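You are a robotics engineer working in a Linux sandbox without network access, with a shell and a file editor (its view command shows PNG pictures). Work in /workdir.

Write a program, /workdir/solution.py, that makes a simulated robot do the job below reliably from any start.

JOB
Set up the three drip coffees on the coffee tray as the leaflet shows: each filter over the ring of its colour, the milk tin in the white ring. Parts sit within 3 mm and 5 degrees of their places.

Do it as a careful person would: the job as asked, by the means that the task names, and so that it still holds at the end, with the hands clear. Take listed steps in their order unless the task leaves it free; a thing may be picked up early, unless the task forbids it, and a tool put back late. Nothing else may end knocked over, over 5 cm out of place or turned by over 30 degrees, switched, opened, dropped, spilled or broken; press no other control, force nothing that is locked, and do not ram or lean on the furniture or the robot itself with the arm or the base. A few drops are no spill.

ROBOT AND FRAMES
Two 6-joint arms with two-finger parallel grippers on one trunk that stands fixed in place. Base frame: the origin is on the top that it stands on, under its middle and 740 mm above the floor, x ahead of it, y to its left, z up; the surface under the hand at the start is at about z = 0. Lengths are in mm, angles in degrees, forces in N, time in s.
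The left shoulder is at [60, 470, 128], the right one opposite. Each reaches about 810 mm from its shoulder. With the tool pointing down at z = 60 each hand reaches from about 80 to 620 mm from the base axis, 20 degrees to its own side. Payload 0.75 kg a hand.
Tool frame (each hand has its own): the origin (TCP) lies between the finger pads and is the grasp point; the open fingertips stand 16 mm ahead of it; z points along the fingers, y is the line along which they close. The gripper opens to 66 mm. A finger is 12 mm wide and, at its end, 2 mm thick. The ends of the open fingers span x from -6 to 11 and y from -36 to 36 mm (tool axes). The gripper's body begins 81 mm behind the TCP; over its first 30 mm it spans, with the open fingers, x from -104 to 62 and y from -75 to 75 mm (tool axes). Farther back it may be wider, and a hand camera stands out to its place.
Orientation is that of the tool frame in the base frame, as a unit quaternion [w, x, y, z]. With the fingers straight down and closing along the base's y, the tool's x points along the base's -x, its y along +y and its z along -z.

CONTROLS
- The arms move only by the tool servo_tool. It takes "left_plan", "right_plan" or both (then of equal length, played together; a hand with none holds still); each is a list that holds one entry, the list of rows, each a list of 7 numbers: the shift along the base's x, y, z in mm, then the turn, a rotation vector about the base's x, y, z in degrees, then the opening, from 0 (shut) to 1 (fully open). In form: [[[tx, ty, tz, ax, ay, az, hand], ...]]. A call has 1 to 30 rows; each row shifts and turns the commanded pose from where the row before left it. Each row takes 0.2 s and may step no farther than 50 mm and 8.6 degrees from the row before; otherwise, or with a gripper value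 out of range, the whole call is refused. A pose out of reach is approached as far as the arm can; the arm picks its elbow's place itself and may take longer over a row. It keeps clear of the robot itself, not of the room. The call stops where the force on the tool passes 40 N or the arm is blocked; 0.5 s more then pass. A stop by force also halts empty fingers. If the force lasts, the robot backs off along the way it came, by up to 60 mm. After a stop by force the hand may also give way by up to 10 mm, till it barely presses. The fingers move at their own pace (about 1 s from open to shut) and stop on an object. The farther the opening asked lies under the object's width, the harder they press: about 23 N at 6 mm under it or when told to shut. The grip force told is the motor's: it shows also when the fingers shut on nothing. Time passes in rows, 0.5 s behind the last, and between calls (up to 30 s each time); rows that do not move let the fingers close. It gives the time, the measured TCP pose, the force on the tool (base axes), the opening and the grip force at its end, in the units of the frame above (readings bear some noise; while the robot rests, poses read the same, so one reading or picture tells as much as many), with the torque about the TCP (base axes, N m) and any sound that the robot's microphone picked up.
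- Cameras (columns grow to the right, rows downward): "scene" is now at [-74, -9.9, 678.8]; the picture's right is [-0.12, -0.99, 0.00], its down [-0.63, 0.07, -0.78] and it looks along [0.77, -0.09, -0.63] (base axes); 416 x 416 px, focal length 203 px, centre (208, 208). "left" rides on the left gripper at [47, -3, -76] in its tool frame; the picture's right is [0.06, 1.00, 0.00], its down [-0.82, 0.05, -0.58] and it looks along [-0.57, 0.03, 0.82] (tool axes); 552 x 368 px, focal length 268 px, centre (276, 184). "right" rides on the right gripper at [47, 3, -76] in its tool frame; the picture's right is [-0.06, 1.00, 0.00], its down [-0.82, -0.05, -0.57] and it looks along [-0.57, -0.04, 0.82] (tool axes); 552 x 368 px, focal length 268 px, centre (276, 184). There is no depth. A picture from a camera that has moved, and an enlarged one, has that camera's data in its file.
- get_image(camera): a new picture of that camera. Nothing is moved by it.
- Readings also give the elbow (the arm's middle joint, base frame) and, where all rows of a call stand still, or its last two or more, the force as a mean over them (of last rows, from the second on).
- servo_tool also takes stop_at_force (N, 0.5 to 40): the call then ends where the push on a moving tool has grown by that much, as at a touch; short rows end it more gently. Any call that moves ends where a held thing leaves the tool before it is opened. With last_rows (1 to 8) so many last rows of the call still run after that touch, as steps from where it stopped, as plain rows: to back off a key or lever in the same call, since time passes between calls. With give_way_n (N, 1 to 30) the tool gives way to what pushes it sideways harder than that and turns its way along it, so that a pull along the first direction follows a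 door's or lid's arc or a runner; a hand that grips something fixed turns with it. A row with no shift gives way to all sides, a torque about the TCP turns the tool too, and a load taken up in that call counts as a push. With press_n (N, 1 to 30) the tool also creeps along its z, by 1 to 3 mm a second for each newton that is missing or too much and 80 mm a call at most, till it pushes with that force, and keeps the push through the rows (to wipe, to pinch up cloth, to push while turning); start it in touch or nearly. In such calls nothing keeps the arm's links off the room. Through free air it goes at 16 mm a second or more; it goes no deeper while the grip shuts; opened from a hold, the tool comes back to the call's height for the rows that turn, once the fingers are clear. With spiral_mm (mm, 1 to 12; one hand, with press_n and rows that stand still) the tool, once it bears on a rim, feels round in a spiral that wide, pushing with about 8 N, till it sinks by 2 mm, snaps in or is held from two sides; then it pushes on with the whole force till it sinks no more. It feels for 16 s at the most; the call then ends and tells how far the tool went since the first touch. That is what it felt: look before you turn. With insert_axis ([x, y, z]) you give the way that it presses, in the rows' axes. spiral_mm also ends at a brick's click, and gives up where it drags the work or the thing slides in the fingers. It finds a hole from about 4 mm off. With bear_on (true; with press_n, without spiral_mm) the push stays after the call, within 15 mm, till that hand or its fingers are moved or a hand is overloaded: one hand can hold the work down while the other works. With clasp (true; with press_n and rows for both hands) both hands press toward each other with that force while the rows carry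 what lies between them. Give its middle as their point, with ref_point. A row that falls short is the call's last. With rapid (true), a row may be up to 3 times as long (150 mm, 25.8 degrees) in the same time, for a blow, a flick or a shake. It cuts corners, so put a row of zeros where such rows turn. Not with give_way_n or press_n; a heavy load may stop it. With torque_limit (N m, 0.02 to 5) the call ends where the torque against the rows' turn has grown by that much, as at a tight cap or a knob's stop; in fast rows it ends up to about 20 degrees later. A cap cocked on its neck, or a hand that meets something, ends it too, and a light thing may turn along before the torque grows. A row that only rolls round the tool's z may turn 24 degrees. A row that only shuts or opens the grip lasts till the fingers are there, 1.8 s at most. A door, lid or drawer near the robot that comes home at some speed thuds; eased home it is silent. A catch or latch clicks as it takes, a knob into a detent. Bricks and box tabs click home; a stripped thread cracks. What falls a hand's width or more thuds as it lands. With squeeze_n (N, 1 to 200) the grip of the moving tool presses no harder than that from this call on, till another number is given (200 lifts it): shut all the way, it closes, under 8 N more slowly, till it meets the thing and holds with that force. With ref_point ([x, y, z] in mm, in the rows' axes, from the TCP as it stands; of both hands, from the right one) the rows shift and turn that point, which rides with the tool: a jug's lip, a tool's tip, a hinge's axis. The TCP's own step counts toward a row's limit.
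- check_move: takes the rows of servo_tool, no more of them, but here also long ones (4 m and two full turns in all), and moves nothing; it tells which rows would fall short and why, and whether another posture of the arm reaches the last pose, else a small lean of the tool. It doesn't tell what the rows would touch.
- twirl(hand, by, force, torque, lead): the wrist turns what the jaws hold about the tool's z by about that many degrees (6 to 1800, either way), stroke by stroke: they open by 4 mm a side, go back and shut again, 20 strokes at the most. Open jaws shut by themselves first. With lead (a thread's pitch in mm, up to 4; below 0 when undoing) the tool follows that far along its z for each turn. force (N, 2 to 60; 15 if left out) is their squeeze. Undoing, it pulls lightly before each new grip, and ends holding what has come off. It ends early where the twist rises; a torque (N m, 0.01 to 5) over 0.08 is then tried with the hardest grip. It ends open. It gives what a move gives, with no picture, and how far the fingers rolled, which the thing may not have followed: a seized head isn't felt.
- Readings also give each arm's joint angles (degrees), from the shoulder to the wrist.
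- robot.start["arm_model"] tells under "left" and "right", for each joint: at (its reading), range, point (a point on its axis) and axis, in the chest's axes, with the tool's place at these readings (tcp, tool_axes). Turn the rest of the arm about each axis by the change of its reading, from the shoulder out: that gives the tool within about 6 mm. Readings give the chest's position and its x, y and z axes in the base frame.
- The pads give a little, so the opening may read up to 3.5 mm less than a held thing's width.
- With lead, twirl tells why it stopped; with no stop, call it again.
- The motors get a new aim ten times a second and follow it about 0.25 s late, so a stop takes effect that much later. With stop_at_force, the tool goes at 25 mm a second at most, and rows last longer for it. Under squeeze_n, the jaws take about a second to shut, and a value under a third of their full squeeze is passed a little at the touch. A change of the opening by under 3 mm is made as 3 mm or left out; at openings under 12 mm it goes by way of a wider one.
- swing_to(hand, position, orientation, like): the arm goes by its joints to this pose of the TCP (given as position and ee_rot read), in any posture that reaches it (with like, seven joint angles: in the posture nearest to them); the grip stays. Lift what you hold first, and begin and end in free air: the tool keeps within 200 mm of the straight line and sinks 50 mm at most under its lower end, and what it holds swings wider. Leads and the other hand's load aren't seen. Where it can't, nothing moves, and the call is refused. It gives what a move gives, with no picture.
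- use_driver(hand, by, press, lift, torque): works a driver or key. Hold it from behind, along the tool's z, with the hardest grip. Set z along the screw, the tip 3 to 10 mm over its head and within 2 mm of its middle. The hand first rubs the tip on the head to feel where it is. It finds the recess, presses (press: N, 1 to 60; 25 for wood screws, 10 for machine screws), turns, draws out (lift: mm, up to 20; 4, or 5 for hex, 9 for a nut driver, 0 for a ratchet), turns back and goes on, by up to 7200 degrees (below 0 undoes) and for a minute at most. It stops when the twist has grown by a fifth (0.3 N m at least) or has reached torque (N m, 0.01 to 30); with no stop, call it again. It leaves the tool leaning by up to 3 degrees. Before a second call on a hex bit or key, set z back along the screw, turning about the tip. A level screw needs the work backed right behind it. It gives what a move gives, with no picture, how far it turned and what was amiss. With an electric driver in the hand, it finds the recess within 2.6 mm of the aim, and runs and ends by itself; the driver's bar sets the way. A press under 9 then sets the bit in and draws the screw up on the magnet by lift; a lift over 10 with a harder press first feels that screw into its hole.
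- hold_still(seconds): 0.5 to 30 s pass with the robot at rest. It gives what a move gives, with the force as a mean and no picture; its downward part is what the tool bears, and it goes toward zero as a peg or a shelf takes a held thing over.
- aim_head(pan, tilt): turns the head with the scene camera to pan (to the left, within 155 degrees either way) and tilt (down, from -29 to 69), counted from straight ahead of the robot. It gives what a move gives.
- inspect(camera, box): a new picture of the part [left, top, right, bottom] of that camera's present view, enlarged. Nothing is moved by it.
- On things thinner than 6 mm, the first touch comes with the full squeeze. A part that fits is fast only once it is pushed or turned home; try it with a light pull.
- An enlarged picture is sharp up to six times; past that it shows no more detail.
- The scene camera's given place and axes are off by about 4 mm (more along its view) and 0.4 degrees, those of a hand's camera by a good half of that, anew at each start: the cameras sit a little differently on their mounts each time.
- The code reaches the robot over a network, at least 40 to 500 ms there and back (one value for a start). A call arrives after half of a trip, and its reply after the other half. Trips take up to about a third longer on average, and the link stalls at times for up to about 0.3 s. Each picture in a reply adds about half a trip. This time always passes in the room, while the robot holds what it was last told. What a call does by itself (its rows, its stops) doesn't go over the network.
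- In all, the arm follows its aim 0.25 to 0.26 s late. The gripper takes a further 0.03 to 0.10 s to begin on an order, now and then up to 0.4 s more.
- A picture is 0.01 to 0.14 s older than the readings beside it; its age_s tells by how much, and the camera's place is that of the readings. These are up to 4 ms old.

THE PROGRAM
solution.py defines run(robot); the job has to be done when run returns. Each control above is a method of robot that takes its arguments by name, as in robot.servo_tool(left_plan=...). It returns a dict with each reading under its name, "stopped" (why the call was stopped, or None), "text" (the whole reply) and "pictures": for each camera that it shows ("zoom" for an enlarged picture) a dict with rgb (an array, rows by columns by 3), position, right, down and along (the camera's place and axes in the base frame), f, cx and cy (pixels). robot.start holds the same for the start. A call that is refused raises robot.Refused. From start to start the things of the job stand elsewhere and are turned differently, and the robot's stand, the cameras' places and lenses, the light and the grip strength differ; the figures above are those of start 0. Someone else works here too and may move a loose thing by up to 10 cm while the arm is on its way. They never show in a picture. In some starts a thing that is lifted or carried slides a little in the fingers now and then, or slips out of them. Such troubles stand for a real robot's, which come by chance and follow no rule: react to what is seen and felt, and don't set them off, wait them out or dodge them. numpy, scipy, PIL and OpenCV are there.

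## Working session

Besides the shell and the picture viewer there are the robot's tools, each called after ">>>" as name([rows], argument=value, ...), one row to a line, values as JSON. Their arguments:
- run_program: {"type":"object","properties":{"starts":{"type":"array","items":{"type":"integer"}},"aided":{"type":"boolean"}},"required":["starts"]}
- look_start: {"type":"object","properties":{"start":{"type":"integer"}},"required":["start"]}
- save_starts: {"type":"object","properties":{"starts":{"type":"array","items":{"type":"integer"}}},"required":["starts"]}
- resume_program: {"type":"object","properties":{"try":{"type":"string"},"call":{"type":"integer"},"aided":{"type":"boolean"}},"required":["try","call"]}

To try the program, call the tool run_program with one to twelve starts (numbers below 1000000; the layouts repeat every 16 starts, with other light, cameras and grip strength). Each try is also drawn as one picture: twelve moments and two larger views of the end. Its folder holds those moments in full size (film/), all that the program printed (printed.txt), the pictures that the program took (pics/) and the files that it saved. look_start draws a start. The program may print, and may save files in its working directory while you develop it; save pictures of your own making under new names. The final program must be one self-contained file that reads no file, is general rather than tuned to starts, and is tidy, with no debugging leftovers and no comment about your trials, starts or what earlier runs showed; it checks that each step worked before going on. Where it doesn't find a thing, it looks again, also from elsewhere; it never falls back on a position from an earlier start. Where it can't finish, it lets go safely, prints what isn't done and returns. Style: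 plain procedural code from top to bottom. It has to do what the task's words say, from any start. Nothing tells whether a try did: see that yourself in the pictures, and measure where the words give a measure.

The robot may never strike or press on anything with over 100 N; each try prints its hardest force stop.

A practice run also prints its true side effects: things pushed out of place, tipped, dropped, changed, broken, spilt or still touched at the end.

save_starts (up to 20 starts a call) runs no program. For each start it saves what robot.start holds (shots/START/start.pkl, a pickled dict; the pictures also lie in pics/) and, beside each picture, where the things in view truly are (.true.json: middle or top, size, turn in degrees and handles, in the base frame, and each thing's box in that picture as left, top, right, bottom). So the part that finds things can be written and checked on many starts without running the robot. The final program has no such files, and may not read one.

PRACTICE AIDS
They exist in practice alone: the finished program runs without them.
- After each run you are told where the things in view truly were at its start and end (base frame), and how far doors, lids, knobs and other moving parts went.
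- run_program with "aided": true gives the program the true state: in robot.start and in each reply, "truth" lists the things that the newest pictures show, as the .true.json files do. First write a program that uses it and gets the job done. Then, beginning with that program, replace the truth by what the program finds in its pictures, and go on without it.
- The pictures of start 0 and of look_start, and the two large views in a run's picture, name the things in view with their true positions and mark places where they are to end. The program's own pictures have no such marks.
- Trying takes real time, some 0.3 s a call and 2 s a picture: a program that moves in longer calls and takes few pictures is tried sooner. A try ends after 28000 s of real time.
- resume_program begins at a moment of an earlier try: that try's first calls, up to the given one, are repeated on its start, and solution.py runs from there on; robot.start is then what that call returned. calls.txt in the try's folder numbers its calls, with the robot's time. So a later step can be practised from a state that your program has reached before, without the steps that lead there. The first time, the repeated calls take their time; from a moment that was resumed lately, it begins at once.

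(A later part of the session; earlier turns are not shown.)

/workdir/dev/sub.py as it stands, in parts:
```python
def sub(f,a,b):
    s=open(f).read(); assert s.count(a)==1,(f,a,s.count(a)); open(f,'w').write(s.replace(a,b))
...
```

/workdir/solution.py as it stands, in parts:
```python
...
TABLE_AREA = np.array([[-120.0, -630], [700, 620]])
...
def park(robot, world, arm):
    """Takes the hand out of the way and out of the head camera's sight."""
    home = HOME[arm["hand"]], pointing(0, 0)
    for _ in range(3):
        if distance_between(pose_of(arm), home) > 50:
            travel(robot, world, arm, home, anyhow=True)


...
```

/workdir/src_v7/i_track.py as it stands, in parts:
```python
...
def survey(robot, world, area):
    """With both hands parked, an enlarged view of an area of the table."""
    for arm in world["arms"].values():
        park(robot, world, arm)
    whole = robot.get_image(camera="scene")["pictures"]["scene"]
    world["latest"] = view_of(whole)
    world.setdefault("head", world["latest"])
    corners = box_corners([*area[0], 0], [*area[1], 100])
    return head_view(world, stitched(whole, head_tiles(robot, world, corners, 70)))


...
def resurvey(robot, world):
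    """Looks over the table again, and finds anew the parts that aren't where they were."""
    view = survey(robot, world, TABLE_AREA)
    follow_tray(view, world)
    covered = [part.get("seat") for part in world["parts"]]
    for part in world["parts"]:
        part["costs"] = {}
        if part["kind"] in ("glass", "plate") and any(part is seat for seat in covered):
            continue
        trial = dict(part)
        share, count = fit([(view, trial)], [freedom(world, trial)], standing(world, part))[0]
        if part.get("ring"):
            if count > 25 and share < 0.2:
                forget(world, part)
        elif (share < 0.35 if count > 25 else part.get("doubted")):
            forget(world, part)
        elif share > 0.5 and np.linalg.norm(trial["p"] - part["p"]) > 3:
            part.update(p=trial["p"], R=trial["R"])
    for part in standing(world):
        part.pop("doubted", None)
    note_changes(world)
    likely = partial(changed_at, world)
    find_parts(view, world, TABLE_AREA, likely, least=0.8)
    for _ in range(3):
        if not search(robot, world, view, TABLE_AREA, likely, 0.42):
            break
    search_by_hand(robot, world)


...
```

```bash
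cd /workdir; cat dev/offs.py | head -40; python dev/offs.py 028 2>&1 | cut -c1-200 | tail -30
```

```text
# offs.py RUNPREFIX..: the program's last measure of each placed part, by kind, ring and lean
import sys,glob,re,numpy as np,collections
rows=[]
for pre in sys.argv[1:]:
  for f in sorted(glob.glob(f'/workdir/runs/{pre}*/notes.txt')):
    for l in open(f):
        m=re.search(r'MOVE t\d+ (\w+):\w* \[.*?\] -> (\w+) (\w+) lean (\d+)',l)
        if m: cur=m.groups()
        m=re.search(r'(ok|REDO) off \[\s*(\S+)\s+(\S+?)\s*\] dz (\S+) tilt (\S+)',l)
        if m: rows.append((f.split('/')[3],cur[0],cur[1],cur[2],int(cur[3]),m[1],float(m[2]),float(m[3]),float(m[4]),float(m[5])))
for k in 'tin glass plate chamber disc lid'.split():
    R=[r for r in rows if r[1]==k]; o=np.array([np.hypot(r[6],r[7]) for r in R])
    print(k,len(R),'median %.1f p90 %.1f max %.1f'%(np.median(o),np.percentile(o,90),o.max()),'redo',sum(r[5]=='REDO' for r in R),' kept >2:',[(r[0][2:3]+'_'+r[0][9:],r[2],r[4],round(float(x),1)) for r,x in zip(R,o) if x>2 and r[5]=='ok'])
R=[r for r in rows if r[1]=='disc']
for lo,hi in((0,10),(10,20),(20,26),(26,33),(33,45),(45,90)):
    for hand in('left','right'):
        S=np.array([r[6:8] for r in R if lo<=r[4]<hi and r[3]==hand])
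        if len(S): print('disc lean',lo,hi,hand,len(S),'mean',S.mean(0).round(1),'sd',S.std(0).round(1),'rms %.1f'%np.sqrt((S**2).sum(1).mean()))
tin 12 median 0.6 p90 1.1 max 1.2 redo 0  kept >2: []
glass 36 median 0.5 p90 0.9 max 1.4 redo 0  kept >2: []
plate 37 median 0.5 p90 0.9 max 2.2 redo 1  kept >2: []
chamber 40 median 0.6 p90 1.1 max 2.0 redo 4  kept >2: []
disc 36 median 0.8 p90 1.3 max 1.8 redo 0  kept >2: []
lid 36 median 0.5 p90 1.0 max 1.5 redo 0  kept >2: []
disc lean 0 10 right 2 mean [-0.2  0.3] sd [0.4 0.6] rms 0.8
disc lean 10 20 left 3 mean [-0.2  0.6] sd [0.5 0.6] rms 1.0
disc lean 10 20 right 9 mean [0.1 0.3] sd [0.5 0.3] rms 0.7
disc lean 20 26 left 6 mean [0.5 0. ] sd [0.6 0.5] rms 0.9
disc lean 20 26 right 1 mean [ 0.3 -0.4] sd [0. 0.] rms 0.5
disc lean 26 33 left 2 mean [ 0.4 -0.6] sd [0.3 0.5] rms 0.9
disc lean 26 33 right 11 mean [0.6 0.3] sd [0.6 0.5] rms 1.1
disc lean 33 45 left 2 mean [ 0.7 -0.9] sd [0.3 0.6] rms 1.3
```

```bash
cd /workdir/dev; cat > e1.py <<'EOF'
from sub import *
sub('../src/i_track.py','''    """With both hands parked, an enlarged view of an area of the table."""
    for arm in world["arms"].values():
        park(robot, world, arm)
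    whole''','''    """The head's enlarged view of an area of the table."""
    whole''')
sub('../src/i_track.py','''    view = survey(robot, world, TABLE_AREA)
    follow_tray''','''    for arm in world["arms"].values():
        park(robot, world, arm)
    view = survey(robot, world, TABLE_AREA)
    follow_tray''')
EOF
python e1.py; cd ..; dev/build.sh; python dev/lint.py 105; grep -n "print(" solution.py; grep -n -i -E "truth|open\(|pickle|debug|trial|start [0-9]" solution.py | head -30; tail -5 solution.py
```

```text
built 2538 lines
unused run
dups []
no docstring ['note_reading']
2503:            print(f"The {name_of(move['part']['kind'], move['part']['colour'])}: {trouble}.")
2520:        print("Not done: " + "; ".join(faults) + ".")
2522:        print("The three coffees and the tin are set up.")
2533:        print("Not done: the coffee tray wasn't found, and nothing was moved.")
1871:    trial = dict(view)
1872:    shift_body(trial, twist, pivot)
1873:    hand = {"bodies": [trial], "pivot": pivot, "prior": np.linalg.inv(spread), "twist": twist}
1874:    support = fit([(trial, part) for part in parts], [hand], parts, HAND_REACHES)
1945:        trial = dict(before)
1946:        shift_body(trial, np.r_[0, 0, 0, swung * DEG * y], pivot)
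1947:        points, tangents = visible_outline(view, trial, others)
1949:            shift_body(trial, best_twist(view, points, tangents, twists, pivot, 2.0)[0], pivot)
1950:        better, count = fit([(view, trial)], [between_pads(trial, pose)], others)[0]
1952:            part.update(p=trial["p"], R=trial["R"])
1961:    trial = dict(part)
1964:        points, tangents = visible_outline(view, trial, others)
1968:        twists = tilts_and_shifts(trial, [(shift, 4), (shift, 4), (shift, 3)], degrees, 3)
1970:        shift_body(trial, best_twist(view, points, tangents, twists, pivot, blur)[0], pivot)
1971:    share, _ = fit([(view, trial)], [loose([trial], 3, 3, pivot)], others, (3, 2, 1.5, 1.5))[0]
1973:        part.update(p=trial["p"], R=trial["R"], share=share)
2212:        trial = dict(part)
2213:        share, count = fit([(view, trial)], [freedom(world, trial)], standing(world, part))[0]
2219:        elif share > 0.5 and np.linalg.norm(trial["p"] - part["p"]) > 3:
2220:            part.update(p=trial["p"], R=trial["R"])
        return
    set_up(robot, world)
    for arm in world["arms"].values():
        park(robot, world, arm)
    report(world)
```

```bash
cd /workdir; grep -n -w "guess" src/*.py | head; sed -i 's/\btrial\b/guess/g' src/*.py; echo >> /dev/null; tail -c 30 src/j_job.py | xxd | tail -2; dev/build.sh; python dev/lint.py 105; grep -c trial solution.py; md5sum solution.py; rm -rf src_v8; cp -r src src_v8
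```

```text
built 2538 lines
unused run
dups []
no docstring ['note_reading']
0
a9a5c41679014f3fa7ebf092c9565f1b  solution.pybash: xxd: command not found
```

>>> run_program(starts=[161,162,163,164,165,166,167,168,169,170,171,172])

```text
start 161: the program ran to its end; ended at 1004 s after 679 calls; force stops 0; side effects: none; picture: runs/029_start161/film.png
truly, at the start (base frame, mm): coffee tray middle [482.0, -120.0, 21.0], turned 90.0 degrees; small drip glass middle [407.0, -514.0, 48.0], turned -143.0 degrees; red drip plate middle [505.0, -387.0, 17.0], turned -174.0 degrees; red filter chamber middle [397.0, 39.0, 39.0], turned 180.0 degrees; coffee press disc middle [532.0, -284.0, 24.0], turned -9.0 degrees; red filter lid middle [669.0, -38.0, 21.0], turned 145.0 degrees; small drip glass middle [355.0, -391.0, 48.0], turned -126.0 degrees; gold drip plate middle [502.0, 39.0, 17.0], turned 90.0 degrees; gold filter chamber middle [401.0, -299.0, 39.0], turned -6.0 degrees; coffee press disc middle [628.0, -412.0, 24.0], turned -177.0 degrees; gold filter lid middle [613.0, -547.0, 15.0], turned 148.0 degrees; small drip glass middle [604.0, 231.0, 48.0], turned -70.0 degrees; teal drip plate middle [667.0, -211.0, 15.0], turned 45.0 degrees; teal filter chamber middle [502.0, -475.0, 39.0], turned 180.0 degrees; coffee press disc middle [319.0, 170.0, 20.0], turned 58.0 degrees; teal filter lid middle [593.0, 135.0, 23.0], turned 179.0 degrees
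truly, at the end (base frame, mm): coffee tray middle [482.0, -120.0, 21.0], turned 90.0 degrees; red drip plate middle [430.0, -172.0, 105.0], turned 165.0 degrees; red filter chamber middle [429.0, -172.0, 135.0], turned 89.0 degrees; coffee press disc middle [534.0, -172.0, 142.0], turned 2.0 degrees; red filter lid middle [429.0, -171.0, 175.0], turned 116.0 degrees; small drip glass middle [430.0, -173.0, 62.0], turned -102.0 degrees; gold drip plate middle [431.0, -67.0, 105.0], turned 71.0 degrees; gold filter chamber middle [431.0, -68.0, 135.0], turned 90.0 degrees; coffee press disc middle [429.0, -173.0, 142.0], turned -143.0 degrees; gold filter lid middle [431.0, -68.0, 175.0], turned -157.0 degrees; small drip glass middle [431.0, -68.0, 62.0], turned -112.0 degrees; teal drip plate middle [533.0, -172.0, 105.0], turned 52.0 degrees; teal filter chamber middle [534.0, -172.0, 135.0], turned -90.0 degrees; coffee press disc middle [433.0, -68.0, 142.0], turned 87.0 degrees; teal filter lid middle [534.0, -172.0, 175.0], turned 126.0 degrees; small milk tin middle [535.0, -69.0, 48.0], turned -107.0 degrees
The tin: it slipped out.
The glass: it isn't where it was.
The three coffees and the tin are set up.

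start 162: the program ran to its end; ended at 936 s after 638 calls; force stops 0; side effects: none; picture: runs/029_start162/film.png
truly, at the start (base frame, mm): coffee tray middle [482.0, -20.0, 21.0], turned 90.0 degrees; small drip glass middle [376.0, -445.0, 40.0], turned 10.0 degrees; red drip plate middle [502.0, -277.0, 17.0], turned 90.0 degrees; red filter chamber middle [391.0, 130.0, 39.0], turned 2.0 degrees; coffee press disc middle [483.0, -183.0, 24.0], turned 155.0 degrees; red filter lid middle [670.0, -22.0, 21.0], turned 14.0 degrees; small drip glass middle [390.0, -322.0, 48.0], turned 105.0 degrees; gold drip plate middle [502.0, 139.0, 17.0], turned 90.0 degrees; gold filter chamber middle [397.0, -179.0, 39.0], turned 180.0 degrees; coffee press disc middle [617.0, -308.0, 24.0], turned -168.0 degrees; gold filter lid middle [622.0, -446.0, 15.0], turned -81.0 degrees; small drip glass middle [364.0, 251.0, 48.0], turned -65.0 degrees; teal drip plate middle [635.0, -201.0, 17.0], turned 119.0 degrees; teal filter chamber middle [513.0, -440.0, 35.0], turned 72.0 degrees; coffee press disc middle [578.0, 293.0, 24.0], turned -59.0 degrees; teal filter lid middle [502.0, 237.0, 23.0], turned 90.0 degrees
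truly, at the end (base frame, mm): coffee tray middle [482.0, -20.0, 21.0], turned 90.0 degrees; small drip glass middle [534.0, -71.0, 62.0], turned 50.0 degrees; red drip plate middle [430.0, -72.0, 105.0], turned 113.0 degrees; red filter chamber middle [430.0, -71.0, 135.0], turned -90.0 degrees; coffee press disc middle [535.0, -72.0, 142.0], turned 122.0 degrees; red filter lid middle [429.0, -72.0, 175.0], turned 51.0 degrees; small drip glass middle [430.0, -72.0, 62.0], turned 128.0 degrees; gold drip plate middle [431.0, 33.0, 105.0], turned 69.0 degrees; gold filter chamber middle [431.0, 32.0, 135.0], turned -90.0 degrees; gold filter lid middle [430.0, 32.0, 175.0], turned -29.0 degrees; small drip glass middle [430.0, 33.0, 62.0], turned -79.0 degrees; teal drip plate middle [533.0, -73.0, 105.0], turned 133.0 degrees; teal filter chamber middle [534.0, -72.0, 135.0], turned 90.0 degrees; coffee press disc middle [432.0, 31.0, 142.0], turned -90.0 degrees; teal filter lid middle [534.0, -71.0, 175.0], turned 13.0 degrees; small milk tin middle [534.0, 32.0, 48.0], turned -152.0 degrees
The disc: things have moved.
The three coffees and the tin are set up.

start 163: the program ran to its end; ended at 1027 s after 649 calls; force stops 0; side effects: none; picture: runs/029_start163/film.png
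truly, at the start (base frame, mm): coffee tray middle [482.0, -20.0, 21.0], turned 90.0 degrees; small drip glass middle [458.0, -447.0, 40.0], turned -160.0 degrees; red drip plate middle [462.0, -307.0, 17.0], turned 85.0 degrees; red filter chamber middle [628.0, 148.0, 39.0], turned 130.0 degrees; coffee press disc middle [552.0, -188.0, 24.0], turned -23.0 degrees; red filter lid middle [649.0, 21.0, 23.0], turned -75.0 degrees; small drip glass middle [369.0, -280.0, 48.0], turned -101.0 degrees; gold drip plate middle [502.0, 139.0, 17.0], turned 90.0 degrees; gold filter chamber middle [397.0, -179.0, 39.0], turned 180.0 degrees; coffee press disc middle [594.0, -275.0, 24.0], turned 144.0 degrees; gold filter lid middle [639.0, -429.0, 20.0], turned 115.0 degrees; small drip glass middle [403.0, 211.0, 48.0], turned 3.0 degrees; teal drip plate middle [644.0, -110.0, 17.0], turned 95.0 degrees; teal filter chamber middle [533.0, -436.0, 36.0], turned -94.0 degrees; coffee press disc middle [646.0, 304.0, 24.0], turned -59.0 degrees; teal filter lid middle [502.0, 237.0, 23.0], turned 90.0 degrees
truly, at the end (base frame, mm): coffee tray middle [482.0, -20.0, 21.0], turned 90.0 degrees; small drip glass middle [534.0, -71.0, 62.0], turned -124.0 degrees; red drip plate middle [431.0, -72.0, 105.0], turned 110.0 degrees; red filter chamber middle [430.0, -71.0, 135.0], turned 89.0 degrees; coffee press disc middle [535.0, -71.0, 142.0], turned -13.0 degrees; red filter lid middle [431.0, -72.0, 175.0], turned -57.0 degrees; small drip glass middle [430.0, -72.0, 62.0], turned -85.0 degrees; gold drip plate middle [431.0, 33.0, 105.0], turned 77.0 degrees; gold filter chamber middle [430.0, 34.0, 135.0], turned -90.0 degrees; gold filter lid middle [430.0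, 33.0, 175.0], turned 163.0 degrees; small drip glass middle [431.0, 31.0, 62.0], turned -14.0 degrees; teal drip plate middle [534.0, -72.0, 105.0], turned 67.0 degrees; teal filter chamber middle [534.0, -71.0, 135.0], turned -91.0 degrees; coffee press disc middle [430.0, 32.0, 142.0], turned -93.0 degrees; teal filter lid middle [534.0, -71.0, 175.0], turned 103.0 degrees; small milk tin middle [535.0, 31.0, 48.0], turned 49.0 degrees
The red plate: it slipped out.
The red lid: it slipped out.
The three coffees and the tin are set up.

start 164: the program ran to its end; ended at 1008 s after 558 calls; force stops 0; side effects: none; picture: runs/029_start164/film.png
truly, at the start (base frame, mm): coffee tray middle [482.0, -70.0, 21.0], turned 90.0 degrees; small drip glass middle [403.0, -458.0, 48.0], turned 119.0 degrees; red drip plate middle [502.0, -327.0, 17.0], turned 90.0 degrees; red filter chamber middle [397.0, 89.0, 39.0], turned 180.0 degrees; coffee press disc middle [486.0, -236.0, 24.0], turned -82.0 degrees; red filter lid middle [658.0, 106.0, 23.0], turned -149.0 degrees; small drip glass middle [361.0, -358.0, 48.0], turned 120.0 degrees; gold drip plate middle [502.0, 89.0, 17.0], turned 90.0 degrees; gold filter chamber middle [397.0, -229.0, 39.0], turned 180.0 degrees; coffee press disc middle [607.0, -327.0, 24.0], turned 90.0 degrees; gold filter lid middle [645.0, -486.0, 19.0], turned -9.0 degrees; small drip glass middle [346.0, 192.0, 48.0], turned 60.0 degrees; teal drip plate middle [667.0, -202.0, 15.0], turned -26.0 degrees; teal filter chamber middle [518.0, -483.0, 36.0], turned -115.0 degrees; coffee press disc middle [672.0, 222.0, 22.0], turned 165.0 degrees; teal filter lid middle [502.0, 187.0, 23.0], turned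 90.0 degrees
truly, at the end (base frame, mm): coffee tray middle [482.0, -70.0, 21.0], turned 90.0 degrees; red drip plate middle [431.0, -122.0, 105.0], turned 115.0 degrees; red filter chamber middle [430.0, -123.0, 135.0], turned -90.0 degrees; red filter lid middle [430.0, -122.0, 175.0], turned -176.0 degrees; small drip glass middle [430.0, -122.0, 62.0], turned 142.0 degrees; gold drip plate middle [430.0, -17.0, 105.0], turned 78.0 degrees; gold filter chamber middle [430.0, -18.0, 135.0], turned -90.0 degrees; gold filter lid middle [430.0, -19.0, 175.0], turned 43.0 degrees; small drip glass middle [430.0, -18.0, 62.0], turned 51.0 degrees; teal drip plate middle [534.0, -123.0, 105.0], turned -13.0 degrees; teal filter chamber middle [534.0, -124.0, 135.0], turned -90.0 degrees; teal filter lid middle [535.0, -123.0, 175.0], turned 55.0 degrees; orange t-shirt middle [313.0, 458.0, 32.0], its own corners (two of the hem, then the upper outer ends) [[317.0, 379.0, 1.0], [309.0, 451.0, 1.0], [411.0, 507.0, 1.0], [236.0, 403.0, 1.0]], the middle of its top edge [336.0, 542.0, 5.0], 20% lying open
The three coffees and the tin are set up.

start 165: the program ran to its end; ended at 960 s after 718 calls; force stops 0; side effects: none; picture: runs/029_start165/film.png
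truly, at the start (base frame, mm): coffee tray middle [482.0, -20.0, 21.0], turned 90.0 degrees; small drip glass middle [371.0, -386.0, 48.0], turned 62.0 degrees; red drip plate middle [502.0, -277.0, 17.0], turned 90.0 degrees; red filter chamber middle [397.0, 139.0, 39.0], turned 180.0 degrees; coffee press disc middle [502.0, -179.0, 24.0], turned 90.0 degrees; red filter lid middle [655.0, 161.0, 23.0], turned 114.0 degrees; small drip glass middle [371.0, -280.0, 48.0], turned 4.0 degrees; gold drip plate middle [502.0, 139.0, 17.0], turned 90.0 degrees; gold filter chamber middle [397.0, -179.0, 39.0], turned 180.0 degrees; coffee press disc middle [624.0, -311.0, 24.0], turned 175.0 degrees; gold filter lid middle [647.0, -417.0, 23.0], turned 73.0 degrees; small drip glass middle [566.0, 358.0, 48.0], turned -13.0 degrees; teal drip plate middle [649.0, -184.0, 17.0], turned 102.0 degrees; teal filter chamber middle [506.0, -405.0, 39.0], turned 134.0 degrees; coffee press disc middle [633.0, 266.0, 24.0], turned -179.0 degrees; teal filter lid middle [323.0, 267.0, 19.0], turned 16.0 degrees
truly, at the end (base frame, mm): coffee tray middle [482.0, -20.0, 21.0], turned 90.0 degrees; small drip glass middle [534.0, -72.0, 62.0], turned 87.0 degrees; red drip plate middle [430.0, -74.0, 105.0], turned 109.0 degrees; red filter chamber middle [430.0, -74.0, 135.0], turned 89.0 degrees; red filter lid middle [430.0, -74.0, 175.0], turned 86.0 degrees; small drip glass middle [430.0, -73.0, 62.0], turned 19.0 degrees; gold drip plate middle [431.0, 33.0, 105.0], turned 72.0 degrees; gold filter chamber middle [432.0, 33.0, 135.0], turned -90.0 degrees; gold filter lid middle [432.0, 33.0, 175.0], turned 121.0 degrees; small drip glass middle [430.0, 32.0,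 62.0], turned -51.0 degrees; teal drip plate middle [534.0, -73.0, 105.0], turned 117.0 degrees; teal filter chamber middle [534.0, -73.0, 135.0], turned -90.0 degrees; teal filter lid middle [534.0, -72.0, 175.0], turned 32.0 degrees; orange t-shirt middle [313.0, 508.0, 32.0], its own corners (two of the hem, then the upper outer ends) [[317.0, 429.0, 1.0], [309.0, 501.0, 1.0], [411.0, 557.0, 1.0], [236.0, 453.0, 1.0]], the middle of its top edge [336.0, 592.0, 5.0], 20% lying open
The gold plate: it slipped out.
The red plate: the fingers didn't close on it.
The teal chamber: it slipped out.
The three coffees and the tin are set up.

start 166: the program ran to its end; ended at 814 s after 511 calls; force stops 0; side effects: none; picture: runs/029_start166/film.png
truly, at the start (base frame, mm): coffee tray middle [482.0, -20.0, 21.0], turned 90.0 degrees; small drip glass middle [357.0, -402.0, 48.0], turned -60.0 degrees; red drip plate middle [502.0, -277.0, 17.0], turned 90.0 degrees; red filter chamber middle [388.0, 192.0, 39.0], turned -113.0 degrees; coffee press disc middle [502.0, -179.0, 24.0], turned 90.0 degrees; red filter lid middle [681.0, 73.0, 19.0], turned -167.0 degrees; small drip glass middle [372.0, -310.0, 48.0], turned 129.0 degrees; gold drip plate middle [502.0, 139.0, 17.0], turned 90.0 degrees; gold filter chamber middle [384.0, -219.0, 39.0], turned 7.0 degrees; coffee press disc middle [587.0, -275.0, 24.0], turned 157.0 degrees; gold filter lid middle [634.0, -376.0, 23.0], turned -135.0 degrees; small drip glass middle [607.0, 236.0, 48.0], turned -155.0 degrees; teal drip plate middle [649.0, -107.0, 17.0], turned -159.0 degrees; teal filter chamber middle [520.0, -403.0, 39.0], turned 69.0 degrees; coffee press disc middle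 [618.0, 334.0, 24.0], turned -36.0 degrees; teal filter lid middle [502.0, 237.0, 23.0], turned 90.0 degrees
truly, at the end (base frame, mm): coffee tray middle [482.0, -20.0, 21.0], turned 90.0 degrees; red drip plate middle [429.0, -71.0, 105.0], turned 114.0 degrees; red filter chamber middle [429.0, -72.0, 135.0], turned -90.0 degrees; red filter lid middle [429.0, -73.0, 175.0], turned 169.0 degrees; small drip glass middle [430.0, -72.0, 62.0], turned 149.0 degrees; gold drip plate middle [431.0, 33.0, 105.0], turned 76.0 degrees; gold filter chamber middle [431.0, 33.0, 135.0], turned 89.0 degrees; gold filter lid middle [431.0, 32.0, 175.0], turned -91.0 degrees; small drip glass middle [430.0, 33.0, 62.0], turned 179.0 degrees; teal drip plate middle [534.0, -73.0, 105.0], turned 174.0 degrees; teal filter chamber middle [534.0, -73.0, 135.0], turned 90.0 degrees; teal filter lid middle [534.0, -72.0, 175.0], turned 33.0 degrees; orange t-shirt middle [313.0, 508.0, 32.0], its own corners (two of the hem, then the upper outer ends) [[317.0, 429.0, 1.0], [309.0, 501.0, 1.0], [411.0, 557.0, 1.0], [236.0, 453.0, 1.0]], the middle of its top edge [336.0, 592.0, 5.0], 20% lying open
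The three coffees and the tin are set up.

start 167: the program ran to its end; ended at 902 s after 520 calls; force stops 0; side effects: none; picture: runs/029_start167/film.png
truly, at the start (base frame, mm): coffee tray middle [482.0, -20.0, 21.0], turned 90.0 degrees; small drip glass middle [365.0, -443.0, 44.0], turned -145.0 degrees; red drip plate middle [502.0, -277.0, 17.0], turned 90.0 degrees; red filter chamber middle [361.0, 181.0, 39.0], turned -73.0 degrees; coffee press disc middle [502.0, -179.0, 24.0], turned 90.0 degrees; red filter lid middle [638.0, 159.0, 23.0], turned 34.0 degrees; small drip glass middle [376.0, -279.0, 48.0], turned 177.0 degrees; gold drip plate middle [502.0, 139.0, 17.0], turned 90.0 degrees; gold filter chamber middle [382.0, -178.0, 39.0], turned -82.0 degrees; coffee press disc middle [592.0, -290.0, 24.0], turned -81.0 degrees; gold filter lid middle [618.0, -446.0, 15.0], turned -123.0 degrees; small drip glass middle [470.0, 240.0, 48.0], turned -75.0 degrees; teal drip plate middle [660.0, -137.0, 17.0], turned 149.0 degrees; teal filter chamber middle [506.0, -413.0, 39.0], turned -24.0 degrees; coffee press disc middle [684.0, 291.0, 20.0], turned -36.0 degrees; teal filter lid middle [551.0, 326.0, 23.0], turned 90.0 degrees
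truly, at the end (base frame, mm): coffee tray middle [482.0, -20.0, 21.0], turned 90.0 degrees; small drip glass middle [534.0, -73.0, 62.0], turned -110.0 degrees; red drip plate middle [431.0, -73.0, 105.0], turned 117.0 degrees; red filter chamber middle [430.0, -74.0, 135.0], turned -89.0 degrees; red filter lid middle [429.0, -73.0, 175.0], turned 6.0 degrees; small drip glass middle [430.0, -72.0, 62.0], turned -167.0 degrees; gold drip plate middle [430.0, 32.0, 105.0], turned 77.0 degrees; gold filter chamber middle [430.0, 31.0, 135.0], turned -90.0 degrees; gold filter lid middle [430.0, 31.0, 175.0], turned -74.0 degrees; small drip glass middle [431.0, 32.0, 62.0], turned -95.0 degrees; teal drip plate middle [534.0, -73.0, 105.0], turned 153.0 degrees; teal filter chamber middle [534.0, -72.0, 135.0], turned 90.0 degrees; teal filter lid middle [533.0, -73.0, 175.0], turned 66.0 degrees; orange t-shirt middle [313.0, 508.0, 32.0], its own corners (two of the hem, then the upper outer ends) [[317.0, 429.0, 1.0], [309.0, 501.0, 1.0], [411.0, 557.0, 1.0], [236.0, 453.0, 1.0]], the middle of its top edge [336.0, 592.0, 5.0], 20% lying open
The three coffees and the tin are set up.

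start 168: the program ran to its end; ended at 1051 s after 551 calls; force stops 0; side effects: none; picture: runs/029_start168/film.png
truly, at the start (base frame, mm): coffee tray middle [482.0, -20.0, 21.0], turned 90.0 degrees; small drip glass middle [380.0, -435.0, 45.0], turned -63.0 degrees; red drip plate middle [502.0, -277.0, 17.0], turned 90.0 degrees; red filter chamber middle [397.0, 139.0, 39.0], turned 180.0 degrees; coffee press disc middle [536.0, -166.0, 24.0], turned 173.0 degrees; red filter lid middle [661.0, -23.0, 23.0], turned 41.0 degrees; small drip glass middle [401.0, -321.0, 48.0], turned -81.0 degrees; gold drip plate middle [502.0, 139.0, 17.0], turned 90.0 degrees; gold filter chamber middle [397.0, -179.0, 39.0], turned 180.0 degrees; coffee press disc middle [607.0, -277.0, 24.0], turned 90.0 degrees; gold filter lid middle [617.0, -415.0, 23.0], turned 132.0 degrees; small drip glass middle [549.0, 373.0, 48.0], turned -161.0 degrees; teal drip plate middle [671.0, -159.0, 14.0], turned -152.0 degrees; teal filter chamber middle [492.0, -450.0, 31.0], turned -93.0 degrees; coffee press disc middle [655.0, 300.0, 24.0], turned 138.0 degrees; teal filter lid middle [502.0, 237.0, 23.0], turned 90.0 degrees
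truly, at the end (base frame, mm): coffee tray middle [482.0, -20.0, 21.0], turned 90.0 degrees; small drip glass middle [534.0, -71.0, 62.0], turned -32.0 degrees; red drip plate middle [431.0, -73.0, 105.0], turned 113.0 degrees; red filter chamber middle [431.0, -72.0, 135.0], turned 90.0 degrees; coffee press disc middle [533.0, -73.0, 142.0], turned -180.0 degrees; red filter lid middle [430.0, -72.0, 175.0], turned 19.0 degrees; small drip glass middle [430.0, -72.0, 62.0], turned -57.0 degrees; gold drip plate middle [430.0, 33.0, 105.0], turned 69.0 degrees; gold filter chamber middle [430.0, 32.0, 135.0], turned -89.0 degrees; gold filter lid middle [431.0, 32.0, 175.0], turned -180.0 degrees; small drip glass middle [431.0, 32.0, 62.0], turned 160.0 degrees; teal drip plate middle [533.0, -72.0, 105.0], turned -140.0 degrees; teal filter chamber middle [534.0, -73.0, 135.0], turned -91.0 degrees; coffee press disc middle [432.0, 33.0, 142.0], turned 104.0 degrees; teal filter lid middle [534.0, -72.0, 175.0], turned 62.0 degrees; small milk tin middle [535.0, 32.0, 48.0], turned -141.0 degrees
The three coffees and the tin are set up.

start 169: the program ran to its end; ended at 982 s after 519 calls; force stops 0; side effects: none; picture: runs/029_start169/film.png
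truly, at the start (base frame, mm): coffee tray middle [482.0, -20.0, 21.0], turned 90.0 degrees; small drip glass middle [368.0, -454.0, 40.0], turned 47.0 degrees; red drip plate middle [482.0, -293.0, 17.0], turned 9.0 degrees; red filter chamber middle [400.0, 201.0, 39.0], turned 49.0 degrees; coffee press disc middle [680.0, -86.0, 20.0], turned 65.0 degrees; red filter lid middle [672.0, 66.0, 20.0], turned 70.0 degrees; small drip glass middle [387.0, -336.0, 48.0], turned 0.0 degrees; gold drip plate middle [502.0, 139.0, 17.0], turned 90.0 degrees; gold filter chamber middle [397.0, -179.0, 39.0], turned 180.0 degrees; coffee press disc middle [607.0, -277.0, 24.0], turned 90.0 degrees; gold filter lid middle [607.0, -375.0, 23.0], turned 90.0 degrees; small drip glass middle [558.0, 365.0, 48.0], turned -20.0 degrees; teal drip plate middle [607.0, -179.0, 17.0], turned 90.0 degrees; teal filter chamber middle [485.0, -416.0, 39.0], turned -169.0 degrees; coffee press disc middle [607.0, 237.0, 24.0], turned 90.0 degrees; teal filter lid middle [529.0, 250.0, 23.0], turned 148.0 degrees
truly, at the end (base frame, mm): coffee tray middle [482.0, -20.0, 21.0], turned 90.0 degrees; red drip plate middle [430.0, -73.0, 105.0], turned 34.0 degrees; red filter chamber middle [430.0, -72.0, 135.0], turned 91.0 degrees; red filter lid middle [430.0, -72.0, 175.0], turned 55.0 degrees; small drip glass middle [430.0, -72.0, 62.0], turned 25.0 degrees; gold drip plate middle [430.0, 31.0, 105.0], turned 76.0 degrees; gold filter chamber middle [430.0, 31.0, 135.0], turned -90.0 degrees; gold filter lid middle [430.0, 31.0, 175.0], turned 133.0 degrees; small drip glass middle [431.0, 32.0, 62.0], turned -58.0 degrees; teal drip plate middle [534.0, -72.0, 105.0],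 turned 102.0 degrees; teal filter chamber middle [535.0, -72.0, 135.0], turned -90.0 degrees; teal filter lid middle [534.0, -73.0, 175.0], turned 77.0 degrees; orange t-shirt middle [313.0, 508.0, 32.0], its own corners (two of the hem, then the upper outer ends) [[317.0, 429.0, 1.0], [309.0, 501.0, 1.0], [411.0, 557.0, 1.0], [236.0, 453.0, 1.0]], the middle of its top edge [336.0, 592.0, 5.0], 20% lying open
The three coffees and the tin are set up.

start 170: the program ran to its end; ended at 852 s after 539 calls; force stops 0; side effects: none; picture: runs/029_start170/film.png
truly, at the start (base frame, mm): coffee tray middle [482.0, -70.0, 21.0], turned 90.0 degrees; small drip glass middle [397.0, -425.0, 48.0], turned 90.0 degrees; red drip plate middle [512.0, -334.0, 17.0], turned 105.0 degrees; red filter chamber middle [397.0, 89.0, 39.0], turned 180.0 degrees; coffee press disc middle [673.0, -154.0, 22.0], turned 115.0 degrees; red filter lid middle [653.0, 45.0, 23.0], turned 4.0 degrees; small drip glass middle [397.0, -327.0, 48.0], turned 90.0 degrees; gold drip plate middle [502.0, 89.0, 17.0], turned 90.0 degrees; gold filter chamber middle [396.0, -254.0, 39.0], turned 175.0 degrees; coffee press disc middle [626.0, -390.0, 24.0], turned 61.0 degrees; small drip glass middle [317.0, 259.0, 44.0], turned 48.0 degrees; teal drip plate middle [628.0, -293.0, 17.0], turned 170.0 degrees; teal filter chamber middle [480.0, -468.0, 39.0], turned 105.0 degrees; coffee press disc middle [417.0, 204.0, 24.0], turned -4.0 degrees; teal filter lid middle [502.0, 187.0, 23.0], turned 90.0 degrees; small milk tin middle [601.0, 279.0, 34.0], turned 137.0 degrees
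truly, at the end (base frame, mm): coffee tray middle [482.0, -70.0, 21.0], turned 90.0 degrees; red drip plate middle [429.0, -122.0, 105.0], turned 131.0 degrees; red filter chamber middle [430.0, -122.0, 135.0], turned 90.0 degrees; red filter lid middle [430.0, -123.0, 175.0], turned -10.0 degrees; small drip glass middle [431.0, -122.0, 62.0], turned 102.0 degrees; gold drip plate middle [430.0, -18.0, 105.0], turned 78.0 degrees; gold filter chamber middle [430.0, -18.0, 135.0], turned -89.0 degrees; gold filter lid middle [430.0, -19.0, 175.0], turned 103.0 degrees; small drip glass middle [431.0, -17.0, 62.0], turned 33.0 degrees; teal drip plate middle [534.0, -122.0, 105.0], turned -171.0 degrees; teal filter chamber middle [534.0, -121.0, 135.0], turned 90.0 degrees; teal filter lid middle [534.0, -122.0, 175.0], turned 71.0 degrees; orange t-shirt middle [313.0, 458.0, 32.0], its own corners (two of the hem, then the upper outer ends) [[317.0, 379.0, 1.0], [309.0, 451.0, 1.0], [411.0, 507.0, 1.0], [236.0, 403.0, 1.0]], the middle of its top edge [336.0, 542.0, 5.0], 20% lying open
The three coffees and the tin are set up.

start 171: the program ran to its end; ended at 916 s after 657 calls; force stops 0; side effects: none; picture: runs/029_start171/film.png
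truly, at the start (base frame, mm): coffee tray middle [490.0, -24.0, 21.0], turned 90.0 degrees; small drip glass middle [384.0, -413.0, 48.0], turned 6.0 degrees; red drip plate middle [529.0, -289.0, 17.0], turned -77.0 degrees; red filter chamber middle [406.0, 135.0, 39.0], turned 180.0 degrees; coffee press disc middle [485.0, 138.0, 24.0], turned 88.0 degrees; red filter lid middle [608.0, 150.0, 23.0], turned -76.0 degrees; small drip glass middle [403.0, -281.0, 48.0], turned 90.0 degrees; gold drip plate middle [663.0, -21.0, 17.0], turned -149.0 degrees; gold filter chamber middle [404.0, -183.0, 39.0], turned 180.0 degrees; coffee press disc middle [613.0, -282.0, 24.0], turned 90.0 degrees; gold filter lid middle [612.0, -380.0, 23.0], turned 90.0 degrees; small drip glass middle [364.0, 242.0, 48.0], turned -52.0 degrees; teal drip plate middle [614.0, -184.0, 17.0], turned 90.0 degrees; teal filter chamber middle [517.0, -412.0, 39.0], turned 171.0 degrees; coffee press disc middle [559.0, 369.0, 24.0], turned 165.0 degrees; teal filter lid middle [597.0, 257.0, 23.0], turned -154.0 degrees
truly, at the end (base frame, mm): coffee tray middle [490.0, -24.0, 21.0], turned 90.0 degrees; small drip glass middle [542.0, -77.0, 62.0], turned 36.0 degrees; red drip plate middle [438.0, -76.0, 105.0], turned -53.0 degrees; red filter chamber middle [438.0, -76.0, 135.0], turned -91.0 degrees; red filter lid middle [439.0, -76.0, 175.0], turned -101.0 degrees; small drip glass middle [437.0, -77.0, 62.0], turned 107.0 degrees; gold drip plate middle [439.0, 28.0, 105.0], turned -97.0 degrees; gold filter chamber middle [438.0, 29.0, 135.0], turned -90.0 degrees; gold filter lid middle [439.0, 28.0, 175.0], turned 132.0 degrees; small drip glass middle [438.0,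 29.0, 62.0], turned -65.0 degrees; teal drip plate middle [542.0, -77.0, 105.0], turned 101.0 degrees; teal filter chamber middle [542.0, -77.0, 135.0], turned -90.0 degrees; teal filter lid middle [541.0, -77.0, 175.0], turned 164.0 degrees; orange t-shirt middle [313.0, 508.0, 32.0], its own corners (two of the hem, then the upper outer ends) [[317.0, 429.0, 1.0], [309.0, 501.0, 1.0], [411.0, 557.0, 1.0], [236.0, 453.0, 1.0]], the middle of its top edge [336.0, 592.0, 5.0], 20% lying open; coffee leaflet middle [201.0, -89.0, 133.0], turned 82.0 degrees
The red chamber: it has shifted too far in the fingers.
The three coffees and the tin are set up.

start 172: the program ran to its end; ended at 802 s after 502 calls; force stops 0; side effects: none; picture: runs/029_start172/film.png
truly, at the start (base frame, mm): coffee tray middle [482.0, -20.0, 21.0], turned 90.0 degrees; small drip glass middle [360.0, -408.0, 48.0], turned -169.0 degrees; red drip plate middle [502.0, -277.0, 17.0], turned 90.0 degrees; red filter chamber middle [390.0, 150.0, 39.0], turned 16.0 degrees; coffee press disc middle [523.0, -196.0, 24.0], turned -100.0 degrees; red filter lid middle [651.0, 34.0, 23.0], turned 22.0 degrees; small drip glass middle [397.0, -277.0, 48.0], turned 90.0 degrees; gold drip plate middle [502.0, 139.0, 17.0], turned 90.0 degrees; gold filter chamber middle [397.0, -179.0, 39.0], turned 180.0 degrees; coffee press disc middle [601.0, -312.0, 24.0], turned -114.0 degrees; gold filter lid middle [625.0, -408.0, 23.0], turned -39.0 degrees; small drip glass middle [313.0, 360.0, 44.0], turned 93.0 degrees; teal drip plate middle [674.0, -186.0, 14.0], turned -119.0 degrees; teal filter chamber middle [527.0, -409.0, 39.0], turned -104.0 degrees; coffee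 press disc middle [590.0, 252.0, 24.0], turned -169.0 degrees; teal filter lid middle [674.0, 228.0, 20.0], turned -76.0 degrees
truly, at the end (base frame, mm): coffee tray middle [482.0, -20.0, 21.0], turned 90.0 degrees; small drip glass middle [533.0, -72.0, 62.0], turned -141.0 degrees; red drip plate middle [430.0, -72.0, 105.0], turned 113.0 degrees; red filter chamber middle [431.0, -72.0, 135.0], turned 90.0 degrees; red filter lid middle [430.0, -73.0, 175.0], turned -5.0 degrees; small drip glass middle [430.0, -73.0, 62.0], turned 107.0 degrees; gold drip plate middle [430.0, 33.0, 105.0], turned 76.0 degrees; gold filter chamber middle [430.0, 33.0, 135.0], turned -89.0 degrees; gold filter lid middle [430.0, 33.0, 175.0], turned 8.0 degrees; small drip glass middle [430.0, 32.0, 62.0], turned 65.0 degrees; teal drip plate middle [534.0, -73.0, 105.0], turned -104.0 degrees; teal filter chamber middle [534.0, -73.0, 135.0], turned -90.0 degrees; teal filter lid middle [534.0, -72.0, 175.0], turned -103.0 degrees; orange t-shirt middle [313.0, 508.0, 32.0], its own corners (two of the hem, then the upper outer ends) [[317.0, 429.0, 1.0], [309.0, 501.0, 1.0], [411.0, 557.0, 1.0], [236.0, 453.0, 1.0]], the middle of its top edge [336.0, 592.0, 5.0], 20% lying open; coffee leaflet middle [196.0, -134.0, 133.0], turned 87.0 degrees
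The three coffees and the tin are set up.
```

```bash
cd /workdir; cat dev/track.py; cat dev/x_log.py; ls runs | cut -d_ -f1 | sort | uniq -c | tail -12; ls runs/029_start161 runs/029_start161/pics | head -20
```

```text
# track.py RUN... : changes of parts on the tray over time (needs aided run)
import pickle,sys,re,numpy as np
def placed(truth):
    tray=[t for t in truth if 'tray' in t['name']]
    out={}
    for t in truth:
        c=np.array(t['centre']); k=[k for k in('glass','tin','plate','chamber','disc','lid') if k in t['name'].split()]
        if not k or not TR: continue
        d=(c[:2]-TR[0])@TR[1]
        if np.abs(np.abs(d)-52).max()<8 and abs(c[2]-dict(glass=62,tin=48,plate=105,chamber=135,disc=142,lid=175)[k[0]])<3.5:
            ring={(1,1):'white',(1,-1):'teal',(-1,1):'gold',(-1,-1):'red'}[tuple(np.sign(d).astype(int))]
            out[k[0]+':'+ring]=(d-52*np.sign(d),(t['yaw']-TR[2]+90)%180-90 if k[0]=='chamber' else 0,t['tilt'],c[2])
    return out
for run in sys.argv[1:]:
    L,S,H=pickle.load(open(f'/workdir/runs/{run}/log.pkl','rb')); TR=None; last={}; hist={}
    notes=open(f'/workdir/runs/{run}/notes.txt').read().split('\n')
    moves=[(int(l.split()[0]),l.split()[3].split(':')[0]+':'+l.split('->')[1].split()[0]) for l in notes if ' MOVE ' in l]
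    oks=[(int(l.split()[0]),l.split('off')[1]) for l in notes if 'ok off' in l]
    for n,(name,kw,r) in enumerate(L):
        if not r.get('pictures'): continue
        for t in r.get('truth',[]):
            if 'tray' in t['name']: a=np.radians(t['yaw']-90); TR=(np.array(t['centre'][:2]),np.array([[np.cos(a),-np.sin(a)],[np.sin(a),np.cos(a)]]),t['yaw'])
        for k,v in placed(r.get('truth',[])).items():
            if k not in last or np.abs(v[0]-last[k][0]).max()>.1 or abs(v[1]-last[k][1])>.5 or v[2]!=last[k][2]:
                mv=[m for c,m in moves if c<n][-1]
                hist.setdefault(k,[]).append('%d%s(%.0f,%.0f%s%s)'%(n,'' if mv==k else '['+mv+']',*v[0],' y%d'%v[1] if 'cham' in k else '',' t%d'%v[2] if v[2] else '')); last[k]=v
    print('==',run)
    for k,h in hist.items():
        est=[o for c,o in oks if [m for cc,m in moves if cc<c][-1]==k]
        print('  %-13s'%k,' '.join(h),'| est',re.sub(' +',' ',est[-1]) if est else '')


# ======== dev logging
import pickle as _pk, time as _tm, traceback as _tb, copy as _cp
_LOG=[]; _SNAP={}; _TXT=[]; _S={'n':0,'truth':[], 't0':_tm.process_time()}
np.set_printoptions(precision=1,suppress=True,linewidth=200)
def note(*a):
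    _TXT.append('%3d '%_S['n']+' '.join(str(x) for x in a))
def _strip(r): return dict(r,pictures={k:{a:b for a,b in p.items() if a!='rgb'} for k,p in r.get('pictures',{}).items()})
class _Rec:
    def __init__(s,robot):
        s.r=robot; s.start=robot.start; s.Refused=robot.Refused; _LOG.append(('start',{},_strip(robot.start)))
    def __getattr__(s,name):
        f=getattr(s.r,name)
        def g(**kw):
            _S['n']+=1
            try: r=f(**kw)
            except s.Refused as e: note('REFUSED',name,e); _S['n']-=1; raise
            _LOG.append((name,kw,_strip(r)))
            if r.get('stopped'): note('STOPPED',name,r['stopped'])
            if 'time' in r: _S['time']=r['time']
            for k in r:
                if 'sound' in k or 'hear' in k: note('SOUND',r[k])
            return r
        return g
def _nm(p): return p['kind']+':'+str(p['colour'] or '')
def _light(world): return {k:v for k,v in world.items() if k not in('head','latest','changed')}
_o={k:globals()[k] for k in 'look do_move run ease_to resurvey follow judge_seat find_again forget set_aside search_by_hand find_parts putting'.split()}
def look(robot,world,arm,watched=None,*a,**k):
    _SNAP[_S['n']+1]=_cp.deepcopy((_light(world),arm,watched,a))
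    p0=pose_of(arm); h0=arm.get('hold'); w0=None if watched is None else dict(watched)
    v=_o['look'](robot,world,arm,watched,*a,**k); d=twist_between(p0,pose_of(arm)); t='   look f%.2f d%s %s'%(v['share'],d[:3],d[3:]/DEG)
    if arm['held']: d=twist_between(h0,arm['hold']); t+=' held %.2f %s %s w%.1f'%(arm['held']['share'],d[:3],d[3:]/DEG,arm['width'])
    if watched is not None: d=twist_between((w0['p'],w0['R']),(watched['p'],watched['R'])); t+=' %s %.2f %s %s'%(watched['kind'],watched.get('share',0),d[:3],d[3:]/DEG)
    note(t)
    for p in standing(world):
        if p.get('doubted'): note('DOUBT',_nm(p),p['p'])
    return v
def find_again(view,part,others):
    w0=dict(part); r=_o['find_again'](view,part,others); d=twist_between((w0['p'],w0['R']),(part['p'],part['R'])); note('AGAIN',_nm(part),'%.2f>%.2f'%(w0.get('share',0),r),d[:3],d[3:]/DEG); return r
def ease_to(robot,arm,pose,point,way,tol,gate=0.0):
    n=_S['n']; r=_o['ease_to'](robot,arm,pose,point,way,tol,gate); note('   ease' if r else 'EASE FAILED',_S['n']-n,place_of(pose_of(arm),point)-place_of(pose,point),'tilt %.1f'%(np.linalg.norm(turn_of(pose_of(arm)[1]@pose[1].T))/DEG)); return r
def forget(world,part): note('FORGET',_nm(part),part['p']); _o['forget'](world,part)
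def set_aside(*a): note('ASIDE'); _o['set_aside'](*a)
def search_by_hand(robot,world):
    if missing_parts(world): note('HANDSEARCH',missing_parts(world))
    _o['search_by_hand'](robot,world)
def find_parts(view,world,*a,**k):
    n=len(world['parts']); wanted=missing_parts(world); _o['find_parts'](view,world,*a,**k); r=world['parts'][n:]
    if len(wanted)>8: note('FOUND',len(r),'least %.2f'%min(p['share'] for p in r))
    elif wanted: note('FOUND',[(_nm(p),middle_of(p).round().tolist(),p['R'][:,2].round(2).tolist(),round(float(p['share']),2)) for p in r])
    return r
def resurvey(robot,world,*a,**k):
    _SNAP['r%d'%(_S['n']+1)]=_cp.deepcopy(_light(world)); note('RESURVEY'); r=_o['resurvey'](robot,world,*a,**k)
    if missing_parts(world): note('MISSING',missing_parts(world))
    return r
def judge_seat(view,world,p):
    z=p['p'][2]; tilt=np.arccos(min(1,p['R'][2,2]))/DEG; _o['judge_seat'](view,world,p)
    note('REDO off' if p['again'] else '   ok off',(p['p']-world['rings'][p['ring']]['p'])[:2].round(1),'dz %.1f tilt %.1f'%(z-goal_of(world,p['kind'],p['ring'])['p'][2],tilt),'yaw %.1f'%((yaw_of(p['R'])-yaw_of(world['tray']['R']))/DEG%180-90) if p['kind']=='chamber' else '',p['fault'] or '')
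def do_move(robot,world,m):
    _S['world']=world; p,g,h=m['part'],m['goal'],m['hand']
    note('MOVE t%.0f'%_S.get('time',0),_nm(p),p['p'].round(),'->',g.get('ring') or g['p'].round(),h,'lean %.0f take %.0f put %.0f cost %.0f'%(m['lean']/DEG,(m['take']-heading_of(h,p['p']))/DEG,(m['put']-heading_of(h,g['p']))/DEG,m['cost']))
    t=_o['do_move'](robot,world,m)
    if t: note('TROUBLE',t)
    return t
def run(robot):
    try: _o['run'](_Rec(robot))
    except Exception: note('CRASH',_tb.format_exc()); print(_tb.format_exc()[-600:])
    note('END cpu %.0f'%(_tm.process_time()-_S['t0']))
    if type(robot).__name__!='Replay':
        open('notes.txt','w').write('\n'.join(_TXT)+'\n'); _pk.dump((_LOG,_SNAP,{k:v for k,v in _S.get('world',{}).get('head',{}).items() if k in('p','R','f','centre')}),open('log.pkl','wb'))
      4 018
      3 019
     12 020
      4 021
      6 022
     12 023
     10 024
     12 025
     12 026
      4 027
     12 028
     12 029
runs/029_start161:
calls.txt
film
film.png
pics
printed.txt
solution.py

runs/029_start161/pics:
000_left.json
000_left.png
000_right.json
000_right.png
000_scene.json
000_scene.png
006_scene.json
006_scene.png
007_zoom.json
007_zoom.png
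008_zoom.json
```

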